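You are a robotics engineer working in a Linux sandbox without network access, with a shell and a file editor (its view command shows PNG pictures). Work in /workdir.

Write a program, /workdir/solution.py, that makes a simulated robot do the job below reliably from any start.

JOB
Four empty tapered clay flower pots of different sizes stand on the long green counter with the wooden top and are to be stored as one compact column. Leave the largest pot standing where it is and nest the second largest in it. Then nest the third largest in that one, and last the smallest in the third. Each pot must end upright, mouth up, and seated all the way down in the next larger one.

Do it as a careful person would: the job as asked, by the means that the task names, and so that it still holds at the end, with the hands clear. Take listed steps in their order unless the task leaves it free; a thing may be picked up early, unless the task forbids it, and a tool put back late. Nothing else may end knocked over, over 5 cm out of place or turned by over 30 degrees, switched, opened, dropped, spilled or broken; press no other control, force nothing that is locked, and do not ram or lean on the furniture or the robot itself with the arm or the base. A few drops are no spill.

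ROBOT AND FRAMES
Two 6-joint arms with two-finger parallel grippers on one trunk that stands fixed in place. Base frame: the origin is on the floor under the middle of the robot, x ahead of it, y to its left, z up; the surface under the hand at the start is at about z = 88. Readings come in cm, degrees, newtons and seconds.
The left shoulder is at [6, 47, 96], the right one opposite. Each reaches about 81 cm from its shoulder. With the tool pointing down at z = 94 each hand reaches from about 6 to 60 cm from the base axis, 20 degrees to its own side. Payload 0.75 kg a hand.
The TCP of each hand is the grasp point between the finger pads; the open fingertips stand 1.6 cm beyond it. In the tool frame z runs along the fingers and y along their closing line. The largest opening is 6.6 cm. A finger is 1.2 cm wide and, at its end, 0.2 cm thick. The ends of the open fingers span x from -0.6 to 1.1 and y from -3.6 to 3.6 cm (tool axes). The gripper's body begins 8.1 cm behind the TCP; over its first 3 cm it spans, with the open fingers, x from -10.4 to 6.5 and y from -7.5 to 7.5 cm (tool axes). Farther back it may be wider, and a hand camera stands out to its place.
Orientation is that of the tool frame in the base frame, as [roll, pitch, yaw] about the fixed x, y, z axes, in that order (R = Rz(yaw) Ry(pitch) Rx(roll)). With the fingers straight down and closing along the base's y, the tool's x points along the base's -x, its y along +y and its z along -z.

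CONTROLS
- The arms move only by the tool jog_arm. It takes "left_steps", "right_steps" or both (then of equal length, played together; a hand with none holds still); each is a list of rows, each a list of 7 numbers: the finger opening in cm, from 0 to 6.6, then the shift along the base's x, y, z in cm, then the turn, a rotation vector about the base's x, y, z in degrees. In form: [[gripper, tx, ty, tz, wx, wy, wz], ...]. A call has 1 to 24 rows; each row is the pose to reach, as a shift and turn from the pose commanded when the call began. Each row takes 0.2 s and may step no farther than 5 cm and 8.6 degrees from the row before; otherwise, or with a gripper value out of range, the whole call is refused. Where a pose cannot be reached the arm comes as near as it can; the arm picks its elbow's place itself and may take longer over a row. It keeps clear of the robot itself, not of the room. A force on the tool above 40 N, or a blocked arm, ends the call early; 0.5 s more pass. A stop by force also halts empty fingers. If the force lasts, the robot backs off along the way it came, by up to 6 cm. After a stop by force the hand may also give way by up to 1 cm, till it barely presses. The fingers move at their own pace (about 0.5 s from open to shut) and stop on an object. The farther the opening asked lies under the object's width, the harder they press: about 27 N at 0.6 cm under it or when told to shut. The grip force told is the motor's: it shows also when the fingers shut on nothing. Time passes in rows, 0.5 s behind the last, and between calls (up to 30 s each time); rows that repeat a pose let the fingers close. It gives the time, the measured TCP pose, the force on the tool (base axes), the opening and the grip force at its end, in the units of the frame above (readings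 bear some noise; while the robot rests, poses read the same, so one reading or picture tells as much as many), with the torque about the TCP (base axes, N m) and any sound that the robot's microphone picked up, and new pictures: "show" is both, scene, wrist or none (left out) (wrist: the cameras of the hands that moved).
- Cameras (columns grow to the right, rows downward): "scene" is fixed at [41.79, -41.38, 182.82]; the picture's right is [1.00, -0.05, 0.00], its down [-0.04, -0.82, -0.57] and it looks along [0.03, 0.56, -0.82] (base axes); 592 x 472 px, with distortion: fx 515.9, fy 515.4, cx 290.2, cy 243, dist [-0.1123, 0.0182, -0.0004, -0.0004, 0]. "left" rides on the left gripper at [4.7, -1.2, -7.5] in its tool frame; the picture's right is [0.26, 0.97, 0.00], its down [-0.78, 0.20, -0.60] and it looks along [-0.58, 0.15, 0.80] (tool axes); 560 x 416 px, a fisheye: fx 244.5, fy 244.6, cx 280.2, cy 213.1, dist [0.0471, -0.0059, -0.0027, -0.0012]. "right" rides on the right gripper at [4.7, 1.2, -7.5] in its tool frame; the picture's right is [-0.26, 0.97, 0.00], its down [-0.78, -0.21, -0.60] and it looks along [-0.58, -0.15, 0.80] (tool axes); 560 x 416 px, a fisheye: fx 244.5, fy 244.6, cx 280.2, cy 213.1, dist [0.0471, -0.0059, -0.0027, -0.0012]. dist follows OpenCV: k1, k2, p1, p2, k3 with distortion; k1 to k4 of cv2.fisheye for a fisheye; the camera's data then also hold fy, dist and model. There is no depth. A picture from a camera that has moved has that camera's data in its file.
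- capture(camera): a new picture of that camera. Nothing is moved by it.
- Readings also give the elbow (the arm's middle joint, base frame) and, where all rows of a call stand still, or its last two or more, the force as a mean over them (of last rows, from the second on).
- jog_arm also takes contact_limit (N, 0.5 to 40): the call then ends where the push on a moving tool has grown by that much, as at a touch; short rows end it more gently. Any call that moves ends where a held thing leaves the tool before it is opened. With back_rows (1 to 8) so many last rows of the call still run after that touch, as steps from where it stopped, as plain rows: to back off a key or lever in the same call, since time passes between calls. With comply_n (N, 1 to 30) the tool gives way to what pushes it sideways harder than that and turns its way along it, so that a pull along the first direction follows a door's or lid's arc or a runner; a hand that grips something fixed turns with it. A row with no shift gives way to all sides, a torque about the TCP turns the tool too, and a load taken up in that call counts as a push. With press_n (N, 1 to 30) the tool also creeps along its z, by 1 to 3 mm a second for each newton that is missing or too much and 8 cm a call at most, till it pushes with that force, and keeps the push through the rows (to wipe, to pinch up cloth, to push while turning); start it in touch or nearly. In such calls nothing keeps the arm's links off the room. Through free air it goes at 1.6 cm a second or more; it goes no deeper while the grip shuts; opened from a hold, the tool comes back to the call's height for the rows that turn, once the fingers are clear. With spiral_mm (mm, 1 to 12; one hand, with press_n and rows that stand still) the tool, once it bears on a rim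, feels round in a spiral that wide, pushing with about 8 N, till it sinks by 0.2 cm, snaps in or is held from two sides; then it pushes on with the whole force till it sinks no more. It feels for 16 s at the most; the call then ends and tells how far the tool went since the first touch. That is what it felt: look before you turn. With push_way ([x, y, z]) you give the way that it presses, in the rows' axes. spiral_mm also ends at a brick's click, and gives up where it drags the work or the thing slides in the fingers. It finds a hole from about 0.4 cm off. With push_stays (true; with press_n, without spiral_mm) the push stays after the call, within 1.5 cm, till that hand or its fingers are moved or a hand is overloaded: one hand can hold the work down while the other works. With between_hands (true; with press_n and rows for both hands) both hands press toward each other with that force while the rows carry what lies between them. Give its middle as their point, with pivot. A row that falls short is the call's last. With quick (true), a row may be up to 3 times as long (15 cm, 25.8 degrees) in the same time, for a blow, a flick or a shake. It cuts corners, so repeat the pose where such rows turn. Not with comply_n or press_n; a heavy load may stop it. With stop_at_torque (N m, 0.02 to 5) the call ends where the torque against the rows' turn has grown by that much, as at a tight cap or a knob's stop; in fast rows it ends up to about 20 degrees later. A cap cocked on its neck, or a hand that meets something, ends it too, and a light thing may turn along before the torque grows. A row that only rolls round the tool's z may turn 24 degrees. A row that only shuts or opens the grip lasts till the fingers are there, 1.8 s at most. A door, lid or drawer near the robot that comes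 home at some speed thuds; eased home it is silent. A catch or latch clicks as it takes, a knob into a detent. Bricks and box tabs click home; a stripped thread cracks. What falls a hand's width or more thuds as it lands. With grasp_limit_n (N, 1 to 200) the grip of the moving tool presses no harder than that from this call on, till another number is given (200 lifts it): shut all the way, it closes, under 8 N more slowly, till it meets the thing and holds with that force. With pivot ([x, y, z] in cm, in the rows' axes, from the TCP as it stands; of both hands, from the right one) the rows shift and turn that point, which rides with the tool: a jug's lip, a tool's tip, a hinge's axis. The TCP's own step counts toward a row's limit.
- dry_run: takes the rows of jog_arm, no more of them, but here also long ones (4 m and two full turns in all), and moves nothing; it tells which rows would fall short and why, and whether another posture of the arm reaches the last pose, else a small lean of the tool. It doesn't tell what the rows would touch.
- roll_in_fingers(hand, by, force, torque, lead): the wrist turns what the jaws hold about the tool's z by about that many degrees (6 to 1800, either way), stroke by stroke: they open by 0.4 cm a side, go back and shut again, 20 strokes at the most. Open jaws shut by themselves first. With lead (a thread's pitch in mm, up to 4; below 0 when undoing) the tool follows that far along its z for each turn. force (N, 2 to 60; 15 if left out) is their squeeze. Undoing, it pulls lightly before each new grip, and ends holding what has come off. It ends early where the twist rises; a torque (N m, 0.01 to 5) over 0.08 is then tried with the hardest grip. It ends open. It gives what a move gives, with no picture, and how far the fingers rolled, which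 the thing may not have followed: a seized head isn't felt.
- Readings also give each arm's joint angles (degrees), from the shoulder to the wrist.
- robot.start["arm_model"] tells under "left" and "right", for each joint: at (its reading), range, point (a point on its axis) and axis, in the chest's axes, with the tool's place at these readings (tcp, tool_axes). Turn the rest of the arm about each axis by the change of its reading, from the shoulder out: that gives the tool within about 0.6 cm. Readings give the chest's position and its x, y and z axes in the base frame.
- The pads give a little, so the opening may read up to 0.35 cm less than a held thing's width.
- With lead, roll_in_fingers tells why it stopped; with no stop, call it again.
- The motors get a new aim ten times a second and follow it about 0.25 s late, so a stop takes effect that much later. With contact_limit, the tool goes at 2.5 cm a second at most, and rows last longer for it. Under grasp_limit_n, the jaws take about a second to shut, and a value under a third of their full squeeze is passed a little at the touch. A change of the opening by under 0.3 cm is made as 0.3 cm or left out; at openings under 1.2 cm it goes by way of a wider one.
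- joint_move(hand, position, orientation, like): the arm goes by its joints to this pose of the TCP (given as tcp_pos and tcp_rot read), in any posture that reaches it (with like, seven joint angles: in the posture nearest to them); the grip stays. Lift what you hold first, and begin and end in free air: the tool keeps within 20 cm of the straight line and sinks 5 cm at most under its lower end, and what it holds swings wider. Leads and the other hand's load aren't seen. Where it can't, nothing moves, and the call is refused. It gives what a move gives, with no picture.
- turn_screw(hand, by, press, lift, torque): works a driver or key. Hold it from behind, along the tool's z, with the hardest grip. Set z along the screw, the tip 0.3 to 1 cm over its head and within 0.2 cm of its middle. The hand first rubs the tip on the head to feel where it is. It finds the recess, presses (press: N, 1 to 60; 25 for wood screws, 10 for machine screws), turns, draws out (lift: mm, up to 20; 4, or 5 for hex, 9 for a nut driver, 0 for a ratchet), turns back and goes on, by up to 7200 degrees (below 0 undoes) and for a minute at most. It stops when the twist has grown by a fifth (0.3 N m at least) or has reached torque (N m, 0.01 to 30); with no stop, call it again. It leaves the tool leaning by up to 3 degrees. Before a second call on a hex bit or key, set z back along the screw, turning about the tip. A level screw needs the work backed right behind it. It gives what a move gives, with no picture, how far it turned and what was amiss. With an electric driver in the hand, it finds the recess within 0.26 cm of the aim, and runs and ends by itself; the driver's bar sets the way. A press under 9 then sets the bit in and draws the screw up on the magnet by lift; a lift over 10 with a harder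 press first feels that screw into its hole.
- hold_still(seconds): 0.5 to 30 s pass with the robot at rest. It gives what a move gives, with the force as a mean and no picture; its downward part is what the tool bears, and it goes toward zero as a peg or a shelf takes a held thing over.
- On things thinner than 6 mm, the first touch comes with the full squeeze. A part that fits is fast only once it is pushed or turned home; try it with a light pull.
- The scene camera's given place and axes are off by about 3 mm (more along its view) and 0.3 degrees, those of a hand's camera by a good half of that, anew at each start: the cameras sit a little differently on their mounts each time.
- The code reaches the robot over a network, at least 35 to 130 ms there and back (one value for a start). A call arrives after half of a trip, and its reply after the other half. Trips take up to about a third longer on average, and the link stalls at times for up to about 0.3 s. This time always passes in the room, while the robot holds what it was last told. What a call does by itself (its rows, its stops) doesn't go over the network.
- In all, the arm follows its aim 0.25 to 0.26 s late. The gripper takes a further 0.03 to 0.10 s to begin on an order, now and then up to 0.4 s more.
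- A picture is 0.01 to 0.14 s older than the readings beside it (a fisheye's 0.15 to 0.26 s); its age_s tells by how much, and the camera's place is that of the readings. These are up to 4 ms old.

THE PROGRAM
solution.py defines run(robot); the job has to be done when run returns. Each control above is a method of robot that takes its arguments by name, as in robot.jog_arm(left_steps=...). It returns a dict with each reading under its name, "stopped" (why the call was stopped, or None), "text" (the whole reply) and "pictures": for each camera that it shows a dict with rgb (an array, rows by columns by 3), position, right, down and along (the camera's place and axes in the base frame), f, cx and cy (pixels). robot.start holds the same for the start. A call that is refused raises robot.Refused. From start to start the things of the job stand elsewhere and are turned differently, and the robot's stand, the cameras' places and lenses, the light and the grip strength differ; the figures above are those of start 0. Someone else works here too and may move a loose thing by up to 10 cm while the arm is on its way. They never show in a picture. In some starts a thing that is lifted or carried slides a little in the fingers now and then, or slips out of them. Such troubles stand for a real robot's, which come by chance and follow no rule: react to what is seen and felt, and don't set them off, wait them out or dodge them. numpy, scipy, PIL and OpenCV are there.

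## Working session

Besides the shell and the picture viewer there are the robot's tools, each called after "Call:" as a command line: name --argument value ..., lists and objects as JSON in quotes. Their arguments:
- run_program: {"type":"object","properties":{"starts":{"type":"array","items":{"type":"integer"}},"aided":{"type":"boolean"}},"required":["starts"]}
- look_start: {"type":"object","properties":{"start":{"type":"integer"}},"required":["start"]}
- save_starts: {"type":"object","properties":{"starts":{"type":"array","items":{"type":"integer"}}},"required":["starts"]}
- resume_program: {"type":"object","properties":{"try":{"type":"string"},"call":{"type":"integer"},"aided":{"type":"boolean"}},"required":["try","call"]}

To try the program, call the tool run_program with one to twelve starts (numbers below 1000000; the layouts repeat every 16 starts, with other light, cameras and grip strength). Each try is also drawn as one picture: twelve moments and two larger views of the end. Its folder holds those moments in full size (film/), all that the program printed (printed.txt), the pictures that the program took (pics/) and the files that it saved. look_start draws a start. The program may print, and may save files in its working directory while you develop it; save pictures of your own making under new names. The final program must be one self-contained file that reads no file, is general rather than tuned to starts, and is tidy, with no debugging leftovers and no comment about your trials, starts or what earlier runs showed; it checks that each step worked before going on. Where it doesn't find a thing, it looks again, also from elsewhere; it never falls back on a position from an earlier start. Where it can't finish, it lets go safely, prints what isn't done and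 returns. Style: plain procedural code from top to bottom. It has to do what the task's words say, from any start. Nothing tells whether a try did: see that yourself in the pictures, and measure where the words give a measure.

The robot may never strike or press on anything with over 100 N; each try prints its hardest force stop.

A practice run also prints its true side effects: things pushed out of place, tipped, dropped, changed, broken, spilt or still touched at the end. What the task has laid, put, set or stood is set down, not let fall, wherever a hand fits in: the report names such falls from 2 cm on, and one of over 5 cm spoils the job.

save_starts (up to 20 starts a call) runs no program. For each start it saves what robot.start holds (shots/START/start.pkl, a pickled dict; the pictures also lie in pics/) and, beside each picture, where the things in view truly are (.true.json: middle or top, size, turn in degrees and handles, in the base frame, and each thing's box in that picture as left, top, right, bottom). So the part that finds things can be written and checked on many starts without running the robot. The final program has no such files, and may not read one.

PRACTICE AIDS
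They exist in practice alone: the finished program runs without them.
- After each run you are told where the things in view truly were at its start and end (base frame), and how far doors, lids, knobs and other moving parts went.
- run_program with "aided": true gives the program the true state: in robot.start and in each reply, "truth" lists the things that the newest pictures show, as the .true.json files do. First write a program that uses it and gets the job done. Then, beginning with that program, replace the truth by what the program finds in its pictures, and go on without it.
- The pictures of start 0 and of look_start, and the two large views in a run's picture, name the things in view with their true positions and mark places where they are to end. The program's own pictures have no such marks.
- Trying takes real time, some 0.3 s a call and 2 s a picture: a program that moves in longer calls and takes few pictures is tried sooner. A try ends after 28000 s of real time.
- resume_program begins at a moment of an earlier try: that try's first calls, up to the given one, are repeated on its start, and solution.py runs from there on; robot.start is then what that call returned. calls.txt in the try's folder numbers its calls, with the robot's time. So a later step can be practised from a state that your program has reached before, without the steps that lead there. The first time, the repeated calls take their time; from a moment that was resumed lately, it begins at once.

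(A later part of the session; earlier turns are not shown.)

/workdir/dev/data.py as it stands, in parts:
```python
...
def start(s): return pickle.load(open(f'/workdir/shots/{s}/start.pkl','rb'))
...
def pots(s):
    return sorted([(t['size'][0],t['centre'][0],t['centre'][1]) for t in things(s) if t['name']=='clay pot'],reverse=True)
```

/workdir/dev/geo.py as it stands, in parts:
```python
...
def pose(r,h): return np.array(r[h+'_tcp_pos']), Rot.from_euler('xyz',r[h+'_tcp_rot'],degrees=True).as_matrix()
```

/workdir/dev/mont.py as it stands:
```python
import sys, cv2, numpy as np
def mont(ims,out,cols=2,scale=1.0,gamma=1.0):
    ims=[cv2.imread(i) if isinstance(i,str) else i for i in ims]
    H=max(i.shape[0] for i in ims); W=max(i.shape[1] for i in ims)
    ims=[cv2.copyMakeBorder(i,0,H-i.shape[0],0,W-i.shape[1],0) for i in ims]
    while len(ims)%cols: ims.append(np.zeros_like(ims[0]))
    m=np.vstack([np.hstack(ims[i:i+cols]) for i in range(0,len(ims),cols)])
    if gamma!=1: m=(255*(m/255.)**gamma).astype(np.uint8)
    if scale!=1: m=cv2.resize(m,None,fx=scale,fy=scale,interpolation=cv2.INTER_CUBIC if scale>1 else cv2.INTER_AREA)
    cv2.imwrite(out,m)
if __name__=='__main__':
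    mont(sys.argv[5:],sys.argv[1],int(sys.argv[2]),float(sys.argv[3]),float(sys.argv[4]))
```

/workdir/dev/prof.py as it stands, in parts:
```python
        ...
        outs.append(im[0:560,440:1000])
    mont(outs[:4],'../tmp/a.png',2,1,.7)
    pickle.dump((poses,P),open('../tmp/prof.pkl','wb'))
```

```bash
cd /workdir/dev; cat > depth.py <<'EOF'
import numpy as np
s=np.linspace(0,5.5,56)[:,None]; w=np.linspace(0,1,9)[None]
x=(-.1-.38*s)*(1-w)+(.9+.26*s)*w-.4; y=.3+.12+.40*s+0*w; s=s+0*w
seat={9:96.6,7:95.3,6:96.3}; outer={9:[(11,97.9)],7:[(11,97.9),(9,96.6)],6:[(11,97.9),(9,96.6),(7,95.3)]}
for D in (9,7,6):
  for dep in (1.0,1.3):
    for e in (0,.3):
        out=[]
        for th in (0,15,25,35,45,55,65):
            t=np.radians(th)
            f=-s*np.sin(t)-x*np.cos(t)+dep*.5*np.tan(t); z=s*np.cos(t)-x*np.sin(t)-dep
            r=np.hypot(f,y+D/2-.25-e*(D!=6))
            for fall in np.arange(0,5,.05):
                Z=z+seat[D]+fall
                if not any(((r>Do/2-.5)&(r<Do/2)&(Z<top)).any() for Do,top in outer[D]): break
            out.append(f'{th}:{fall:.1f}')
        print(D,'depth',dep,'off',e,*out)
EOF
python3 depth.py
```

```text
9 depth 1.0 off 0 0:1.7 15:1.9 25:1.9 35:2.1 45:2.2 55:2.5 65:2.6
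9 depth 1.0 off 0.3 0:0.9 15:1.2 25:1.5 35:1.8 45:2.0 55:2.2 65:2.5
9 depth 1.3 off 0 0:1.9 15:2.1 25:2.2 35:2.4 45:2.6 55:2.7 65:3.0
9 depth 1.3 off 0.3 0:1.2 15:1.5 25:1.7 35:2.0 45:2.2 55:2.5 65:2.8
7 depth 1.0 off 0 0:1.6 15:1.9 25:2.0 35:2.3 45:2.7 55:3.2 65:3.6
7 depth 1.0 off 0.3 0:1.0 15:1.3 25:1.6 35:2.1 45:2.5 55:3.0 65:3.5
7 depth 1.3 off 0 0:1.9 15:2.1 25:2.2 35:2.6 45:3.0 55:3.4 65:3.9
7 depth 1.3 off 0.3 0:1.3 15:1.6 25:1.8 35:2.2 45:2.8 55:3.3 65:3.8
6 depth 1.0 off 0 0:0.0 15:0.2 25:0.3 35:0.9 45:1.4 55:2.0 65:2.5
6 depth 1.0 off 0.3 0:0.0 15:0.2 25:0.3 35:0.9 45:1.4 55:2.0 65:2.5
6 depth 1.3 off 0 0:0.3 15:0.5 25:0.6 35:1.2 45:1.7 55:2.2 65:2.8
6 depth 1.3 off 0.3 0:0.3 15:0.5 25:0.6 35:1.2 45:1.7 55:2.2 65:2.8
```

```bash
mkdir -p /workdir/src; cd /workdir/src; cat > a_head.py <<'EOF'
"""Nest four clay flower pots into one column, largest first.

Each pot is pinched by its collar, with the hand tilted as far as the arm's reach asks for, and is
guided into the largest pot by the hand's own camera. Lengths are in cm and angles in degrees.
A pot is a dict of its diameter ("size"), the middle of its mouth ("mouth") and its "axis".
A pose is a pair of the TCP's position and the tool's rotation matrix.
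"""
import cv2
import numpy as np
from scipy.ndimage import map_coordinates
from scipy.spatial.transform import Rotation

UP = np.array([0.0, 0.0, 1.0])
COUNTER = 88.0
HANDS = ("left", "right")

# The pots: diameters, and the other measures as shares of the diameter.
SIZES = (11.0, 9.0, 7.0, 6.0)
HEIGHT, COLLAR, SHOULDER_WIDTH, FOOT_WIDTH = 0.9, 0.172, 0.915, 0.63
WALL = 0.5

# A finger, slice by slice along the tool's z: z, x from and to, y from and to beyond half the opening.
FINGER = np.array([[1.7, -0.2, 1.0, -0.05, 0.15], [0.0, -0.8, 1.4, 0.1, 0.85], [-2.0, -1.6, 1.9, 0.25, 1.65],
                   [-3.6, -2.2, 2.3, 0.35, 2.3], [-4.5, -2.6, 3.1, 0.4, 2.5], [-5.5, -3.0, 3.6, 0.4, 2.6],
                   [-7.0, -3.0, 3.6, 0.4, 2.6]])


# ---------------------------------------------------------------- geometry

def unit(v):
    return v / (np.linalg.norm(v, axis=-1, keepdims=True) + 1e-12)


def level(v):
    return v * [1.0, 1.0, 0.0]


def gap(a, b):
    """Horizontal distance."""
    return float(np.linalg.norm(level(a - b)))


def turn(vector):
    return Rotation.from_rotvec(vector, degrees=True).as_matrix()


def turn_between(start, end):
    return Rotation.from_matrix(end @ start.T).as_rotvec(degrees=True)


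def angle(a, b):
    return float(np.degrees(np.arctan2(np.linalg.norm(np.cross(a, b)), a @ b)))


def align(a, b):
    """The smallest rotation that takes direction a to direction b."""
    return turn(unit(np.cross(a, b)) * angle(a, b))


def across(axis):
    """Two directions at right angles to the axis and to each other."""
    first = unit(np.cross(axis, np.eye(3)[np.argmin(np.abs(axis))]))
    return first, np.cross(axis, first)


def grid(*ranges):
    return np.stack(np.meshgrid(*ranges, indexing="ij"), -1).reshape(-1, len(ranges))


def span(reach, step):
    count = int(round(reach / step))
    return np.arange(-count, count + 1) * step


def make_pot(size, mouth, axis=UP):
    return {"size": size, "mouth": np.array(mouth, float), "axis": np.array(axis, float)}


def standing(size, place):
    return make_pot(size, [place[0], place[1], COUNTER + HEIGHT * size])


def ring(pot, width, depth, count=24):
    """Points round a pot; width and depth are shares of its diameter."""
    first, second = across(pot["axis"])
    phase = np.linspace(0, 2 * np.pi, count, endpoint=False)[:, None]
    spokes = np.cos(phase) * first + np.sin(phase) * second
    return pot["mouth"] + pot["size"] * (width / 2 * spokes - depth * pot["axis"])


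EOF
cat > b_vision.py <<'EOF'
# ---------------------------------------------------------------- pictures

def project(view, points):
    x, y, z = np.moveaxis((points - view["eye"]) @ view["axes"].T, -1, 0)
    k = view["dist"]
    radius = np.hypot(x, y) + 1e-9
    off_axis = np.arctan2(radius, z)
    if view["model"] == "fisheye":
        t = np.minimum(off_axis, 1.6)
        scale = t * (1 + k[0] * t ** 2 + k[1] * t ** 4 + k[2] * t ** 6 + k[3] * t ** 8) / radius
    else:
        t = np.tan(np.minimum(off_axis, 0.85))
        scale = t * (1 + k[0] * t ** 2 + k[1] * t ** 4 + k[4] * t ** 6) / radius
    return np.stack([view["f"] * scale * x + view["cx"], view["fy"] * scale * y + view["cy"]], -1)


def sample(image, pixels, order=1):
    return map_coordinates(image, [pixels[..., 1], pixels[..., 0]], order=order, cval=0.0)


def paint(mask, view, points, value=0):
    hull = cv2.convexHull(np.round(project(view, points)).astype(np.int32))
    cv2.fillConvexPoly(mask, hull, value)


def paint_pot(mask, view, pot, value=0):
    paint(mask, view, np.vstack([ring(pot, 1, 0), ring(pot, 1, COLLAR)]), value)
    paint(mask, view, np.vstack([ring(pot, SHOULDER_WIDTH, COLLAR), ring(pot, FOOT_WIDTH, HEIGHT)]), value)


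def open_to(view, in_front=()):
    """The part of a picture that neither the fingers nor the given pots cover."""
    mask = view["open"].copy()
    for pot in in_front:
        paint_pot(mask, view, pot)
    return cv2.erode(mask, np.ones((5, 5), np.uint8), borderValue=0).astype(np.float32)


def make_view(shot, pose=None, read_pose=None, opening=None):
    """Colour maps and camera of a picture. A hand's camera is carried from the read pose to the given one."""
    view = {key: shot[key] for key in ("f", "fy", "cx", "cy", "dist", "model")}
    left, _, right = np.linalg.svd(np.array([shot["right"], shot["down"], shot["along"]], float))
    view["axes"], view["eye"] = left @ right, np.array(shot["position"], float)
    rgb = cv2.GaussianBlur(shot["rgb"].astype(np.float32), (0, 0), 0.8)
    view["open"] = np.ones(rgb.shape[:2], np.uint8)
    if pose is not None:
        correction = pose[1] @ read_pose[1].T
        view["eye"] = pose[0] + correction @ (view["eye"] - read_pose[0])
        view["axes"] = view["axes"] @ correction.T
        rows, columns = np.indices(rgb.shape[:2])
        view["open"][np.hypot(columns - view["cx"], rows - view["cy"]) > 1.12 * view["f"]] = 0
        for side in (-1, 1):
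            slices = [np.array([[x, side * (opening / 2 + y), s[0]] for x in np.linspace(s[1], s[2], 7)
                                for y in np.linspace(s[3], s[4], 4)]) for s in FINGER]
            for near, far in zip(slices, slices[1:]):
                paint(view["open"], view, pose[0] + np.vstack([near, far]) @ pose[1].T)
    logs = np.log(rgb + 3)
    view["light"] = logs.mean(2)
    view["red"] = logs @ np.float32([1.0, -1.64, 0.6])
    view["warm"] = np.clip((logs[..., 0] - logs[..., 2] - 0.35) / 0.2, 0, 1)
    top = project(view, grid(np.arange(28, 80, 1.5), np.arange(-50, 40, 1.5), [COUNTER]))
    top = top[sample(view["warm"] * view["open"], top, 0) > 0.9]
    wood = np.percentile(sample(view["red"], top, 0), 45) if len(top) > 30 else np.median(view["red"])
    view["clay"] = np.clip((view["red"] - wood - 0.03) / 0.11, 0, 1) * view["warm"]
    return view


# ---------------------------------------------------------------- pots in pictures

def cone_outline(eye, mouths, axes, top, bottom, count):
    """Outline of cone sections seen from the eye; top and bottom are (radius, depth below the mouth).

    Gives points, a step along the outline at each, and which of them belong to the outline.
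    """
    to_eye = eye - mouths
    rise = np.sum(to_eye * axes, -1, keepdims=True)
    aside = to_eye - rise * axes
    toward, sideways = unit(aside)[:, None], np.cross(axes, unit(aside))[:, None]
    slope = (top[0] - bottom[0]) / (bottom[1] - top[1])
    edge = np.arccos(np.clip((top[0] + slope * (rise + top[1])) / (np.linalg.norm(aside, axis=-1, keepdims=True) + 1e-9), -1, 1))
    round_about = np.linspace(-np.pi, np.pi, count, endpoint=False) + 0 * edge
    down = (np.arange(max(2, int(count * (bottom[1] - top[1]) / (2 * np.pi * top[0])))) + 0.5)
    down = down / len(down) + 0 * edge
    phase = np.hstack([round_about, round_about[:, ::2], edge + 0 * down, -edge + 0 * down])
    share = np.hstack([0 * round_about, 0 * round_about[:, ::2] + 1, down, down])
    facing = np.abs(phase) < edge
    on_top, on_bottom = share == 0, share == 1
    seen = np.where(on_top, facing != (rise > -top[1]),
                    np.where(on_bottom, facing != (rise < -bottom[1]), (edge > 0.25) & (edge < 2.9)))
    spokes = np.cos(phase)[..., None] * toward + np.sin(phase)[..., None] * sideways
    radius, depth = (top[i] + share * (bottom[i] - top[i]) for i in (0, 1))
    points = mouths[:, None] + radius[..., None] * spokes - depth[..., None] * axes[:, None]
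    along = np.where((on_top | on_bottom)[..., None], np.cross(axes[:, None], spokes), axes[:, None] + slope * spokes)
    return points, along, seen


def score_poses(view, size, mouths, axes, slack, mask):
    """How well the clay colour ends at the outline of a pot at each of many poses: at best 1."""
    axes = np.broadcast_to(axes, mouths.shape)
    points, along, seen = cone_outline(view["eye"], mouths, axes, (0.505 * size, 0.03 * size),
                                       (FOOT_WIDTH / 2 * size, HEIGHT * size), 20)
    outward = unit(np.cross(along, points - view["eye"]))
    outward *= np.sign(np.sum(outward * (points - (mouths - 0.4 * size * axes)[:, None]), -1, keepdims=True))
    inner, outer = project(view, points - slack * outward), project(view, points + slack * outward)
    usable = seen * sample(mask, inner, 0) * sample(mask, outer, 0)
    inside = sample(view["clay"], inner)
    fit = inside - sample(view["clay"], outer) - 0.3 * (1 - inside)
    return (fit * usable).sum(1) / (0.65 * usable.sum(1) + 0.35 * seen.sum(1))


def pot_edges(view, pot, rim_only):
    """Points on a pot's visible edges, their outward normals in the picture, and which lie on the rim's top."""
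    size, mouth, axis = pot["size"], pot["mouth"], pot["axis"]
    to_eye = view["eye"] - mouth
    rise = to_eye @ axis
    count = int(np.clip(0.45 * view["f"] * size / np.linalg.norm(to_eye), 28, 64))
    points, along, rim_top = [], [], []
    if not rim_only:
        collar = (size / 2, 0.0), (size / 2, COLLAR * size)
        body = (SHOULDER_WIDTH / 2 * size, COLLAR * size), (FOOT_WIDTH / 2 * size, HEIGHT * size)
        for part, other in ((collar, body), (body, collar)):
            spots, steps, seen = (a[0] for a in cone_outline(view["eye"], mouth[None], axis[None], *part, count))
            rays = spots - view["eye"]
            for share in np.linspace(0, 1, 5):
                radius, depth = (other[0][i] + share * (other[1][i] - other[0][i]) for i in (0, 1))
                crossing = rays * ((-depth - rise) / (rays @ axis + 1e-9))[:, None] + to_eye + depth * axis
                seen = seen & (np.linalg.norm(crossing, axis=1) > radius)
            points.append(spots[seen])
            along.append(steps[seen])
            rim_top.append(np.zeros(seen.sum()))
    if rise > 0.15 * size:
        for width, side in ((1 - 2 * WALL / size, -1), (1, 1))[:1 + rim_only]:
            spots = ring(pot, width, 0, count)
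            spokes = unit(spots - mouth)
            seen = rim_only | (spokes @ unit(to_eye) > -0.5 * unit(to_eye) @ axis + 0.45 * (1 - unit(to_eye) @ axis))
            points.append(spots[seen])
            along.append(np.cross(axis, spokes[seen]))
            rim_top.append(np.full(seen.sum(), side))
    if not points:
        return np.zeros((0, 3)), np.zeros((0, 2)), np.zeros(0)
    points, along, rim_top = np.vstack(points), np.vstack(along), np.hstack(rim_top)
    pixels = project(view, points)
    normals = unit(project(view, points + 0.01 * along) - pixels)[:, ::-1] * [1, -1]
    inward = np.where(rim_top[:, None] == 0, mouth - 0.3 * size * axis, mouth) - points
    normals *= -np.sign(np.sum(normals * (project(view, points + 0.01 * inward) - pixels), 1, keepdims=True))
    return points, normals, rim_top


def find_edges(view, mask, pixels, normals, rim_top, reach):
    """For each outline point the offset of the best edge along its normal, and that edge's strength."""
    offsets = np.arange(-reach - 1.5, reach + 1.6, 0.5)
    lines = pixels[:, None] + offsets[:, None] * normals[:, None]
    red, light, clay = (sample(view[name], lines) for name in ("red", "light", "clay"))
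    red, light = red[:, :-6] - red[:, 6:], light[:, 1:-5] - light[:, 5:-1]
    outline = (0.7 * np.tanh(red / 0.14) + 0.55 * np.tanh(np.abs(light) / 0.25)) * (0.4 + 0.6 * clay[:, :-6])
    strength = np.where(rim_top[:, None] == 0, outline, np.tanh(rim_top[:, None] * light / 0.4))
    visible = sample(mask, lines, 0)
    visible = visible[:, :-6] * visible[:, 6:]
    offsets = offsets[3:-3]
    best = np.argmax(strength * visible * (1 - 0.35 * (offsets / reach) ** 2), 1)
    usable = visible[:, len(offsets) // 2] > 0
    return offsets[best], np.clip(strength[np.arange(len(best)), best], 0, 1) * usable, usable


def fit_pot(view, start, prior, spread, mask, reaches=(8, 6, 4, 3, 2), rim_only=False):
    """Fit a pot's edges to a picture, held to the prior by spread (cm across, cm up, degrees of lean).

    The result also tells the share of its visible edges that were found ("match") and their number ("support").
    """
    pot = make_pot(start["size"], start["mouth"], start["axis"])
    stiffness = 1 / np.array([spread[0], spread[0], spread[1], spread[2], spread[2]])
    for reach in reaches + (2,):
        points, normals, rim_top = pot_edges(view, pot, rim_only)
        if len(points) < 8:
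            return dict(pot, match=0.0, support=0.0)
        pixels = project(view, points)
        offsets, strength, usable = find_edges(view, mask, pixels, normals, rim_top, reach)
        pivots = np.array(across(pot["axis"]))
        motions = [np.broadcast_to(e, points.shape) for e in np.eye(3)]
        motions += [np.radians(np.cross(pivot, points - pot["mouth"])) for pivot in pivots]
        slopes = np.stack([np.sum((project(view, points + 0.01 * m) - pixels) * normals, 1) / 0.01 for m in motions], 1)
        pull = np.r_[prior["mouth"] - pot["mouth"], pivots @ np.degrees(np.cross(pot["axis"], prior["axis"]))]
        step = np.zeros(5)
        for width in (reach, reach / 2, max(reach / 4, 1.0), max(reach / 4, 1.0)):
            weights = 0.5 * strength / (1 + ((offsets - slopes @ step) / width) ** 2) ** 2
            step = np.linalg.solve((slopes.T * weights) @ slopes + np.diag(stiffness ** 2),
                                   (slopes.T * weights) @ offsets + stiffness ** 2 * pull)
        pot["mouth"], pot["axis"] = pot["mouth"] + step[:3], turn(step[3:] @ pivots) @ pot["axis"]
    found = np.minimum(strength / 0.45, 1) * (np.abs(offsets - slopes @ step) < 1.3)
    return dict(pot, match=float(found.sum() / max(usable.sum(), 1)), support=float(found.sum()))


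def peaks(scores, places, apart, count):
    """Indices of the best scores whose places lie apart."""
    scores, chosen = scores.copy(), []
    for _ in range(count):
        chosen.append(int(np.argmax(scores)))
        scores[np.linalg.norm(places - places[chosen[-1]], axis=1) < apart] = -9
    return chosen


def standing_pots(view, sizes, in_front=()):
    """Search the whole counter for standing pots; gives those that are found, by size."""
    places = grid(np.arange(22, 86, 0.8), np.arange(-54, 40, 0.8))
    mask = open_to(view, in_front)
    fits = []
    for size in SIZES:
        mouths = np.c_[places, np.full(len(places), COUNTER + HEIGHT * size)]
        core = project(view, mouths - 0.3 * size * UP)
        mouths = mouths[sample(cv2.blur(view["clay"] * mask, (9, 9)), core, 0) > 0.15]
        if len(mouths):
            scores = score_poses(view, size, mouths, UP, 0.55, mask)
            for index in peaks(scores, mouths, 3.0, 5):
                if scores[index] > 0.2:
                    guess = make_pot(size, mouths[index])
                    loose = (2.0, 0.3, 1.0) if view["model"] != "fisheye" else (3.0, 1.2, 3.0)
                    pot = fit_pot(view, guess, guess, loose, mask, (3, 2, 2))
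                    colour = score_poses(view, size, pot["mouth"][None], pot["axis"], 0.35, mask)[0]
                    fits.append(dict(pot, score=colour + 0.5 * pot["match"]))
    found = {}
    for pot in sorted(fits, key=lambda p: -p["score"]):
        apart = all(gap(pot["mouth"], other["mouth"]) > 0.45 * (pot["size"] + other["size"]) for other in found.values())
        if pot["score"] > 0.75 and apart and pot["size"] not in found:
            found[pot["size"]] = pot
    return {size: pot for size, pot in found.items() if size in sizes}


EOF
cat > /workdir/dev/vis.py <<'EOF'
import cv2, numpy as np
def load():
    import glob, types
    S=types.ModuleType('S'); exec(compile(''.join(open(f).read() for f in sorted(glob.glob('/workdir/src/[a-y]_*.py'))),'main','exec'),S.__dict__); return S
S=load()
def draw(rgb,view,pots,scale=2,gamma=.65,mask=None,rim=()):
    im=(255*(rgb[:,:,::-1]/255.)**gamma).astype(np.uint8)
    im=cv2.resize(im,None,fx=scale,fy=scale,interpolation=cv2.INTER_CUBIC)
    if mask is not None:
        cs,_=cv2.findContours(cv2.resize((mask>0).astype(np.uint8),None,fx=scale,fy=scale,interpolation=cv2.INTER_NEAREST),cv2.RETR_LIST,cv2.CHAIN_APPROX_NONE); cv2.drawContours(im,cs,-1,(255,255,0),1)
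    for k,p in enumerate(list(pots)+list(rim)):
        if p is None: continue
        X,n,rt=S.pot_edges(view,p,k>=len(pots))
        for q,t in zip((S.project(view,X)+.5)*scale-.5,rt): cv2.circle(im,tuple(np.round(q).astype(int)),1,(0,255,0) if t==0 else (0,255,255),-1)
    return im
EOF
cd /workdir/dev; cat > t_scene.py <<'EOF'
from vis import *; from data import *; import time,sys
for s in map(int,sys.argv[1:]):
    d=start(s); t=time.time(); v=S.make_view(d['pictures']['scene']); F=S.standing_pots(v,S.SIZES)
    o=''
    for D,x,y in pots(s):
        p=F.get(D)
        o+=f' | {D:.0f}: '+(f"{p['mouth'][0]-x:5.1f} {p['mouth'][1]-y:5.1f} sc {p['score']:.2f} m {p['match']:.2f}" if p else '  --- missing ---          ')
    print(f'{s:3d}',o,f'{time.time()-t:.1f}s')
EOF
python3 t_scene.py $(seq 0 15)
```

```text
  0  | 11:   0.4   0.4 sc 1.12 m 0.87 | 9:   0.2   0.4 sc 1.01 m 0.82 | 7:   0.3   0.2 sc 1.18 m 0.94 | 6:   0.2   0.2 sc 1.06 m 0.80 0.1s
  1  | 11:  -0.4   0.1 sc 0.97 m 0.89 | 9:  -0.3   0.1 sc 1.00 m 0.98 | 7:  -0.3   0.0 sc 1.17 m 0.87 | 6:  -0.2   0.1 sc 1.21 m 0.96 0.1s
  2  | 11:   --- missing ---           | 9:   0.3   0.5 sc 0.92 m 0.88 | 7:   0.2   0.1 sc 1.24 m 0.96 | 6:   0.2   0.2 sc 1.24 m 0.88 0.1s
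  3  | 11:  -0.4  -0.1 sc 1.02 m 0.81 | 9:  -0.4  -0.1 sc 1.06 m 0.91 | 7:  -0.6  -0.2 sc 1.00 m 0.84 | 6:  -0.4  -0.0 sc 1.07 m 0.92 0.1s
  4  | 11:  -0.3   0.1 sc 1.05 m 0.92 | 9:  -0.4   0.2 sc 0.99 m 0.84 | 7:  -0.2   0.2 sc 1.30 m 0.87 | 6:  -0.3   0.3 sc 1.31 m 0.94 0.2s
  5  | 11:   0.1  -0.7 sc 0.82 m 0.85 | 9:  -0.0  -0.8 sc 0.97 m 0.80 | 7:   0.2  -0.9 sc 0.90 m 0.80 | 6:   0.1  -0.8 sc 0.98 m 0.81 0.1s
  6  | 11:   0.3   0.3 sc 1.18 m 0.83 | 9:   0.4   0.4 sc 1.19 m 0.95 | 7:   0.2   1.1 sc 1.08 m 0.91 | 6:   0.3   0.4 sc 1.23 m 0.97 0.2s
  7  | 11:  -0.3  -0.3 sc 1.06 m 0.93 | 9:  -0.1  -0.3 sc 0.96 m 0.82 | 7:  -0.3  -0.3 sc 1.13 m 0.87 | 6:  -0.4  -0.2 sc 0.79 m 0.79 0.1s
  8  | 11:   0.1   0.4 sc 1.24 m 0.89 | 9:   0.2   0.3 sc 1.24 m 0.87 | 7:   0.0   0.4 sc 1.26 m 0.90 | 6:   0.2   0.4 sc 1.42 m 0.98 0.2s
  9  | 11:  -0.8  -1.7 sc 1.16 m 0.91 | 9:  -0.9  -1.3 sc 1.13 m 0.91 | 7:  -0.9  -1.9 sc 1.14 m 0.87 | 6:  -0.9  -1.5 sc 1.06 m 0.87 0.2s
 10  | 11:   0.1   0.1 sc 1.16 m 0.86 | 9:   0.1  -0.0 sc 0.98 m 0.80 | 7:   0.4   0.1 sc 1.23 m 0.91 | 6:   0.4  -0.1 sc 1.09 m 0.82 0.1s
 11  | 11:   0.3  -0.9 sc 1.21 m 0.87 | 9:   0.4  -0.8 sc 1.09 m 0.84 | 7:   0.2  -1.0 sc 1.18 m 0.95 | 6:   0.1  -0.8 sc 1.04 m 0.81 0.1s
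 12  | 11:   0.1  -0.4 sc 1.11 m 0.80 | 9:   0.1  -0.7 sc 1.09 m 0.69 | 7:   0.2  -0.5 sc 1.15 m 0.83 | 6:   0.2  -0.5 sc 0.99 m 0.84 0.1s
 13  | 11:   0.3  -0.6 sc 1.06 m 0.81 | 9:   0.3  -0.5 sc 0.93 m 0.76 | 7:   0.2  -0.4 sc 0.81 m 0.80 | 6:   0.4  -0.7 sc 1.02 m 0.89 0.1s
 14  | 11:   0.0   0.3 sc 1.08 m 0.82 | 9:   0.0   0.2 sc 1.04 m 0.85 | 7:  -0.0   0.1 sc 1.06 m 0.84 | 6:   0.0   0.2 sc 1.22 m 0.88 0.1s
 15  | 11:   0.6   0.4 sc 1.25 m 0.95 | 9:   0.7   0.6 sc 1.14 m 0.92 | 7:   0.7   0.2 sc 1.33 m 0.90 | 6:   0.6   0.1 sc 1.19 m 0.91 0.2s
```

Call:
save_starts --starts '[16,17,18,19,20,21,22,23,24,25,26,27,28,29,30,31,34,37,38,45]'

```text
shots/16: start.pkl, pics/000_scene.true.json, pics/000_right.true.json, pics/000_left.true.json
shots/17: start.pkl, pics/000_scene.true.json, pics/000_right.true.json, pics/000_left.true.json
shots/18: start.pkl, pics/000_scene.true.json, pics/000_right.true.json, pics/000_left.true.json
shots/19: start.pkl, pics/000_scene.true.json, pics/000_right.true.json, pics/000_left.true.json
shots/20: start.pkl, pics/000_scene.true.json, pics/000_right.true.json, pics/000_left.true.json
shots/21: start.pkl, pics/000_scene.true.json, pics/000_right.true.json, pics/000_left.true.json
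shots/22: start.pkl, pics/000_scene.true.json, pics/000_right.true.json, pics/000_left.true.json
shots/23: start.pkl, pics/000_scene.true.json, pics/000_right.true.json, pics/000_left.true.json
shots/24: start.pkl, pics/000_scene.true.json, pics/000_right.true.json, pics/000_left.true.json
shots/25: start.pkl, pics/000_scene.true.json, pics/000_right.true.json, pics/000_left.true.json
shots/26: start.pkl, pics/000_scene.true.json, pics/000_right.true.json, pics/000_left.true.json
shots/27: start.pkl, pics/000_scene.true.json, pics/000_right.true.json, pics/000_left.true.json
shots/28: start.pkl, pics/000_scene.true.json, pics/000_right.true.json, pics/000_left.true.json
shots/29: start.pkl, pics/000_scene.true.json, pics/000_right.true.json, pics/000_left.true.json
shots/30: start.pkl, pics/000_scene.true.json, pics/000_right.true.json, pics/000_left.true.json
shots/31: start.pkl, pics/000_scene.true.json, pics/000_right.true.json, pics/000_left.true.json
shots/34: start.pkl, pics/000_scene.true.json, pics/000_right.true.json, pics/000_left.true.json
shots/37: start.pkl, pics/000_scene.true.json, pics/000_right.true.json, pics/000_left.true.json
shots/38: start.pkl, pics/000_scene.true.json, pics/000_right.true.json, pics/000_left.true.json
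shots/45: start.pkl, pics/000_scene.true.json, pics/000_right.true.json, pics/000_left.true.json
```

```bash
cd /workdir/dev; python3 t_scene.py $(seq 16 31) 34 37 38 45; cat > t_w.py <<'EOF'
from vis import *; from geo import pose; import pickle, time
from mont import mont
L=pickle.load(open('../runs/004_start8/log.pkl','rb'))
W=[x for x in L if x[1]!='scene']
o=[]
for i,D,rim in ((0,9,0),(1,9,0),(3,9,0),(4,9,0),(13,7,0),(16,7,0),(19,7,0),(21,11,7),(25,6,0),(27,6,0),(28,6,0),(33,11,6)):
    tag,h,p,r,T=W[i]; P=pose(r,h); t0=time.time()
    v=S.make_view(p,P,P,r[h+'_opening'])
    def tp(D):
        t=[t for t in T if t['name']=='clay pot' and 'centre' in t and abs(t['size'][0]-D)<.3][0]
        return S.make_pot(D,np.array(t['centre'])+[0,0,.45*D]),t['tilt']
    g,tilt=tp(D); m=S.open_to(v)
    c=g['mouth']+S.grid(S.span(1.5,.3),S.span(1.5,.3),S.span(1.2,.4)); sc=S.score_poses(v,D,c,S.UP,.3,m)
    st=S.make_pot(D,c[np.argmax(sc)])
    f=S.fit_pot(v,st,g,(2,1.5,5),m); pots=[f]; rims=[]
    print(i,tag,D,'coarse',(st['mouth']-g['mouth']).round(1),round(sc.max(),2),'fit',(f['mouth']-g['mouth']).round(2),np.degrees(f['axis'][:2]).round(1),'true tilt',tilt,round(f['match'],2),round(f['support']),f'{time.time()-t0:.2f}s')
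    if tag in('over','low'):
        g,_=tp(11); m=S.open_to(v,[f]); b=S.fit_pot(v,g,g,(1.5,.7,2),m,(14,10,6,4,3,2)); pots.append(b)
        print('      big',(b['mouth']-g['mouth']).round(2),np.degrees(b['axis'][:2]).round(1),round(b['match'],2),round(b['support']))
    if rim:
        g2,_=tp(rim); g2['mouth']+=f['mouth']-g['mouth']; b=S.fit_pot(v,g2,g2,(1,1,2),m,(4,3,2),True); rims.append(b)
        print('      rim',(b['mouth']-g2['mouth']).round(2),np.degrees(b['axis'][:2]).round(1),round(b['match'],2),round(b['support']))
    o.append(draw(p['rgb'],v,pots,1.3,mask=v['open'],rim=rims)[:370,80:560])
mont(o,'../tmp/a.png',3)
EOF
python3 t_w.py
```

```text
 16  | 11:  -0.1  -0.1 sc 0.99 m 0.91 | 9:   --- missing ---           | 7:  -0.0   0.1 sc 1.21 m 0.91 | 6:  -0.1   0.0 sc 1.15 m 0.87 0.2s
 17  | 11:   0.2  -0.2 sc 1.13 m 0.83 | 9:   0.2  -0.2 sc 1.18 m 0.80 | 7:  -0.1  -0.4 sc 1.24 m 0.97 | 6:   0.0  -0.3 sc 1.40 m 0.99 0.2s
 18  | 11:   0.7   0.0 sc 0.87 m 0.79 | 9:   --- missing ---           | 7:   0.3  -0.1 sc 0.75 m 0.80 | 6:   0.7  -0.0 sc 1.10 m 0.83 0.2s
 19  | 11:  -0.5   0.1 sc 1.08 m 0.85 | 9:  -0.4   0.0 sc 0.91 m 0.79 | 7:  -0.7   0.2 sc 0.97 m 0.87 | 6:  -0.4   0.1 sc 0.98 m 0.85 0.2s
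 20  | 11:  -0.0  -1.1 sc 1.24 m 0.95 | 9:   0.0  -1.2 sc 1.22 m 0.82 | 7:   0.2  -1.3 sc 1.34 m 0.90 | 6:   0.0  -1.3 sc 1.18 m 0.82 0.2s
 21  | 11:   0.5   0.0 sc 0.86 m 0.82 | 9:   0.4   0.1 sc 0.84 m 0.78 | 7:   0.5   0.1 sc 0.97 m 0.81 | 6:   0.5  -0.0 sc 0.87 m 0.82 0.2s
 22  | 11:   0.1   0.4 sc 0.87 m 0.74 | 9:  -0.2   0.2 sc 0.78 m 0.78 | 7:   0.2   0.4 sc 0.87 m 0.66 | 6:  -0.0   0.1 sc 1.01 m 0.83 0.1s
 23  | 11:   0.4   0.4 sc 1.24 m 0.89 | 9:   0.4   0.4 sc 1.24 m 0.89 | 7:   0.5   0.5 sc 1.33 m 1.00 | 6:   0.4   0.6 sc 1.33 m 0.96 0.2s
 24  | 11:  -0.7  -0.1 sc 1.02 m 0.79 | 9:  -0.6  -0.1 sc 0.99 m 0.88 | 7:  -0.8   0.0 sc 0.83 m 0.85 | 6:  -0.8   0.0 sc 0.99 m 0.96 0.1s
 25  | 11:  -0.1   0.5 sc 1.23 m 0.94 | 9:  -0.1   0.2 sc 1.16 m 0.84 | 7:   0.2   0.6 sc 1.24 m 0.89 | 6:   0.1   0.5 sc 1.15 m 0.84 0.2s
 26  | 11:  -0.0  -0.6 sc 1.03 m 0.83 | 9:   0.0  -0.7 sc 0.97 m 0.69 | 7:  -0.1  -0.6 sc 1.07 m 0.89 | 6:  -0.0  -0.6 sc 0.90 m 0.80 0.2s
 27  | 11:   0.2  -0.6 sc 1.15 m 0.88 | 9:   0.2  -0.4 sc 1.27 m 0.95 | 7:   0.4  -0.7 sc 1.20 m 0.89 | 6:   0.2  -0.7 sc 1.27 m 0.91 0.2s
 28  | 11:  -0.8   0.2 sc 1.10 m 0.85 | 9:  -0.8   0.2 sc 1.02 m 0.89 | 7:  -0.8   0.1 sc 1.07 m 0.81 | 6:  -0.7   0.2 sc 1.19 m 0.95 0.2s
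 29  | 11:  -0.2   0.6 sc 1.17 m 0.92 | 9:  -0.3   0.9 sc 0.85 m 0.80 | 7:  -0.1   0.5 sc 1.01 m 0.84 | 6:  -0.3   0.3 sc 0.99 m 0.82 0.2s
 30  | 11:   0.7  -0.3 sc 0.84 m 0.80 | 9:   0.7  -0.2 sc 0.95 m 0.91 | 7:   0.8  -0.3 sc 1.04 m 0.92 | 6:   1.0  -0.3 sc 0.93 m 0.87 0.2s
 31  | 11:   0.7  -1.3 sc 1.06 m 0.88 | 9:   --- missing ---           | 7:   0.8  -1.1 sc 0.94 m 0.87 | 6:   0.7  -1.2 sc 1.13 m 0.96 0.2s
 34  | 11:   0.2  -1.0 sc 1.09 m 0.89 | 9:   0.1  -0.6 sc 0.87 m 0.77 | 7:   0.5  -1.1 sc 1.03 m 0.92 | 6:   0.2  -0.9 sc 0.95 m 0.88 0.2s
 37  | 11:   0.0  -0.5 sc 1.14 m 0.90 | 9:  -0.0  -0.3 sc 1.05 m 0.84 | 7:  -0.0  -0.4 sc 0.97 m 0.79 | 6:   0.0  -0.4 sc 1.16 m 0.87 0.2s
 38  | 11:   0.2  -0.9 sc 1.10 m 0.89 | 9:   0.1  -1.0 sc 0.98 m 0.85 | 7:   0.2  -0.9 sc 0.84 m 0.91 | 6:   0.1  -1.1 sc 0.95 m 0.90 0.2s
 45  | 11:   0.7  -0.3 sc 0.94 m 0.88 | 9:   0.7  -0.4 sc 0.80 m 0.80 | 7:   0.9  -0.2 sc 0.86 m 0.82 | 6:   1.0  -0.1 sc 0.85 m 0.84 0.2s
0 pre 9 coarse [-0.3  0.  -0.4] 0.31 fit [-0.15 -0.33 -0.41] [ 2.8 -2.8] true tilt 0 0.51 47 0.06s
1 at 9 coarse [ 0.3 -0.9 -1.2] 0.37 fit [ 0.04 -0.49 -0.27] [-0.9  0.1] true tilt 0 0.79 70 0.05s
3 lift 9 coarse [ 0.3 -0.3  0. ] 0.53 fit [ 0.28 -0.48 -0.12] [ 1.6 -0.7] true tilt 3 0.91 59 0.04s
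4 over 9 coarse [1.2 1.2 0. ] 0.37 fit [1.23 1.41 0.26] [0.3 1.4] true tilt 2 0.41 26 0.04s
      big [-0.43  0.06 -0.01] [-0.  0.] 0.13 1
13 at 7 coarse [0. 0. 0.] 0.75 fit [ 0.2   0.09 -0.35] [0.5 2.8] true tilt 0 0.95 91 0.04s
16 over 7 coarse [ 1.5 -0.9 -1.2] 0.27 fit [ 1.   -0.55 -0.62] [ 3.9 -1.4] true tilt 8 0.63 48 0.04s
      big [ 0.49 -0.53 -0.91] [-0.6  2.2] 0.75 60
19 low 7 coarse [-1.5 -1.5 -0.4] 0.41 fit [-1.63 -1.29 -0.02] [ 2.3 -0.1] true tilt 8 0.55 49 0.04s
      big [ 0.01 -0.03 -0.23] [-1.7  0.9] 0.74 32
21 up 11 coarse [ 0.3 -0.6  0.4] 0.57 fit [ 0.46 -0.35  0.07] [-1.3  3.5] true tilt 0 0.8 73 0.04s
      rim [ 0.04 -0.16 -0.1 ] [-0.5  1.2] 0.98 94
25 lift 6 coarse [ 0.6 -0.3 -0.8] 0.58 fit [ 0.36  0.06 -0.32] [-0.4  6.4] true tilt 4 0.97 60 0.04s
27 low 6 coarse [ 1.2 -0.3 -0.8] 0.26 fit [ 0.08 -0.12 -0.22] [-1.3  3.9] true tilt 3 0.8 54 0.04s
      big [ 0.57 -0.57 -0.5 ] [-0.8  3.3] 0.79 68
28 low 6 coarse [ 1.2 -0.6 -1.2] 0.24 fit [ 0.05 -0.24 -0.16] [0.1 3.8] true tilt 3 0.65 44 0.04s
      big [ 0.2  -0.24 -0.33] [0.1 0.8] 0.8 58
33 up 11 coarse [ 0.6 -0.6  0. ] 0.48 fit [ 0.41 -0.29  0.01] [-0.7  2.9] true tilt 0 0.81 69 0.04s
      rim [-0.11 -0.08 -0.03] [-0.3  1.8] 0.99 97
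```

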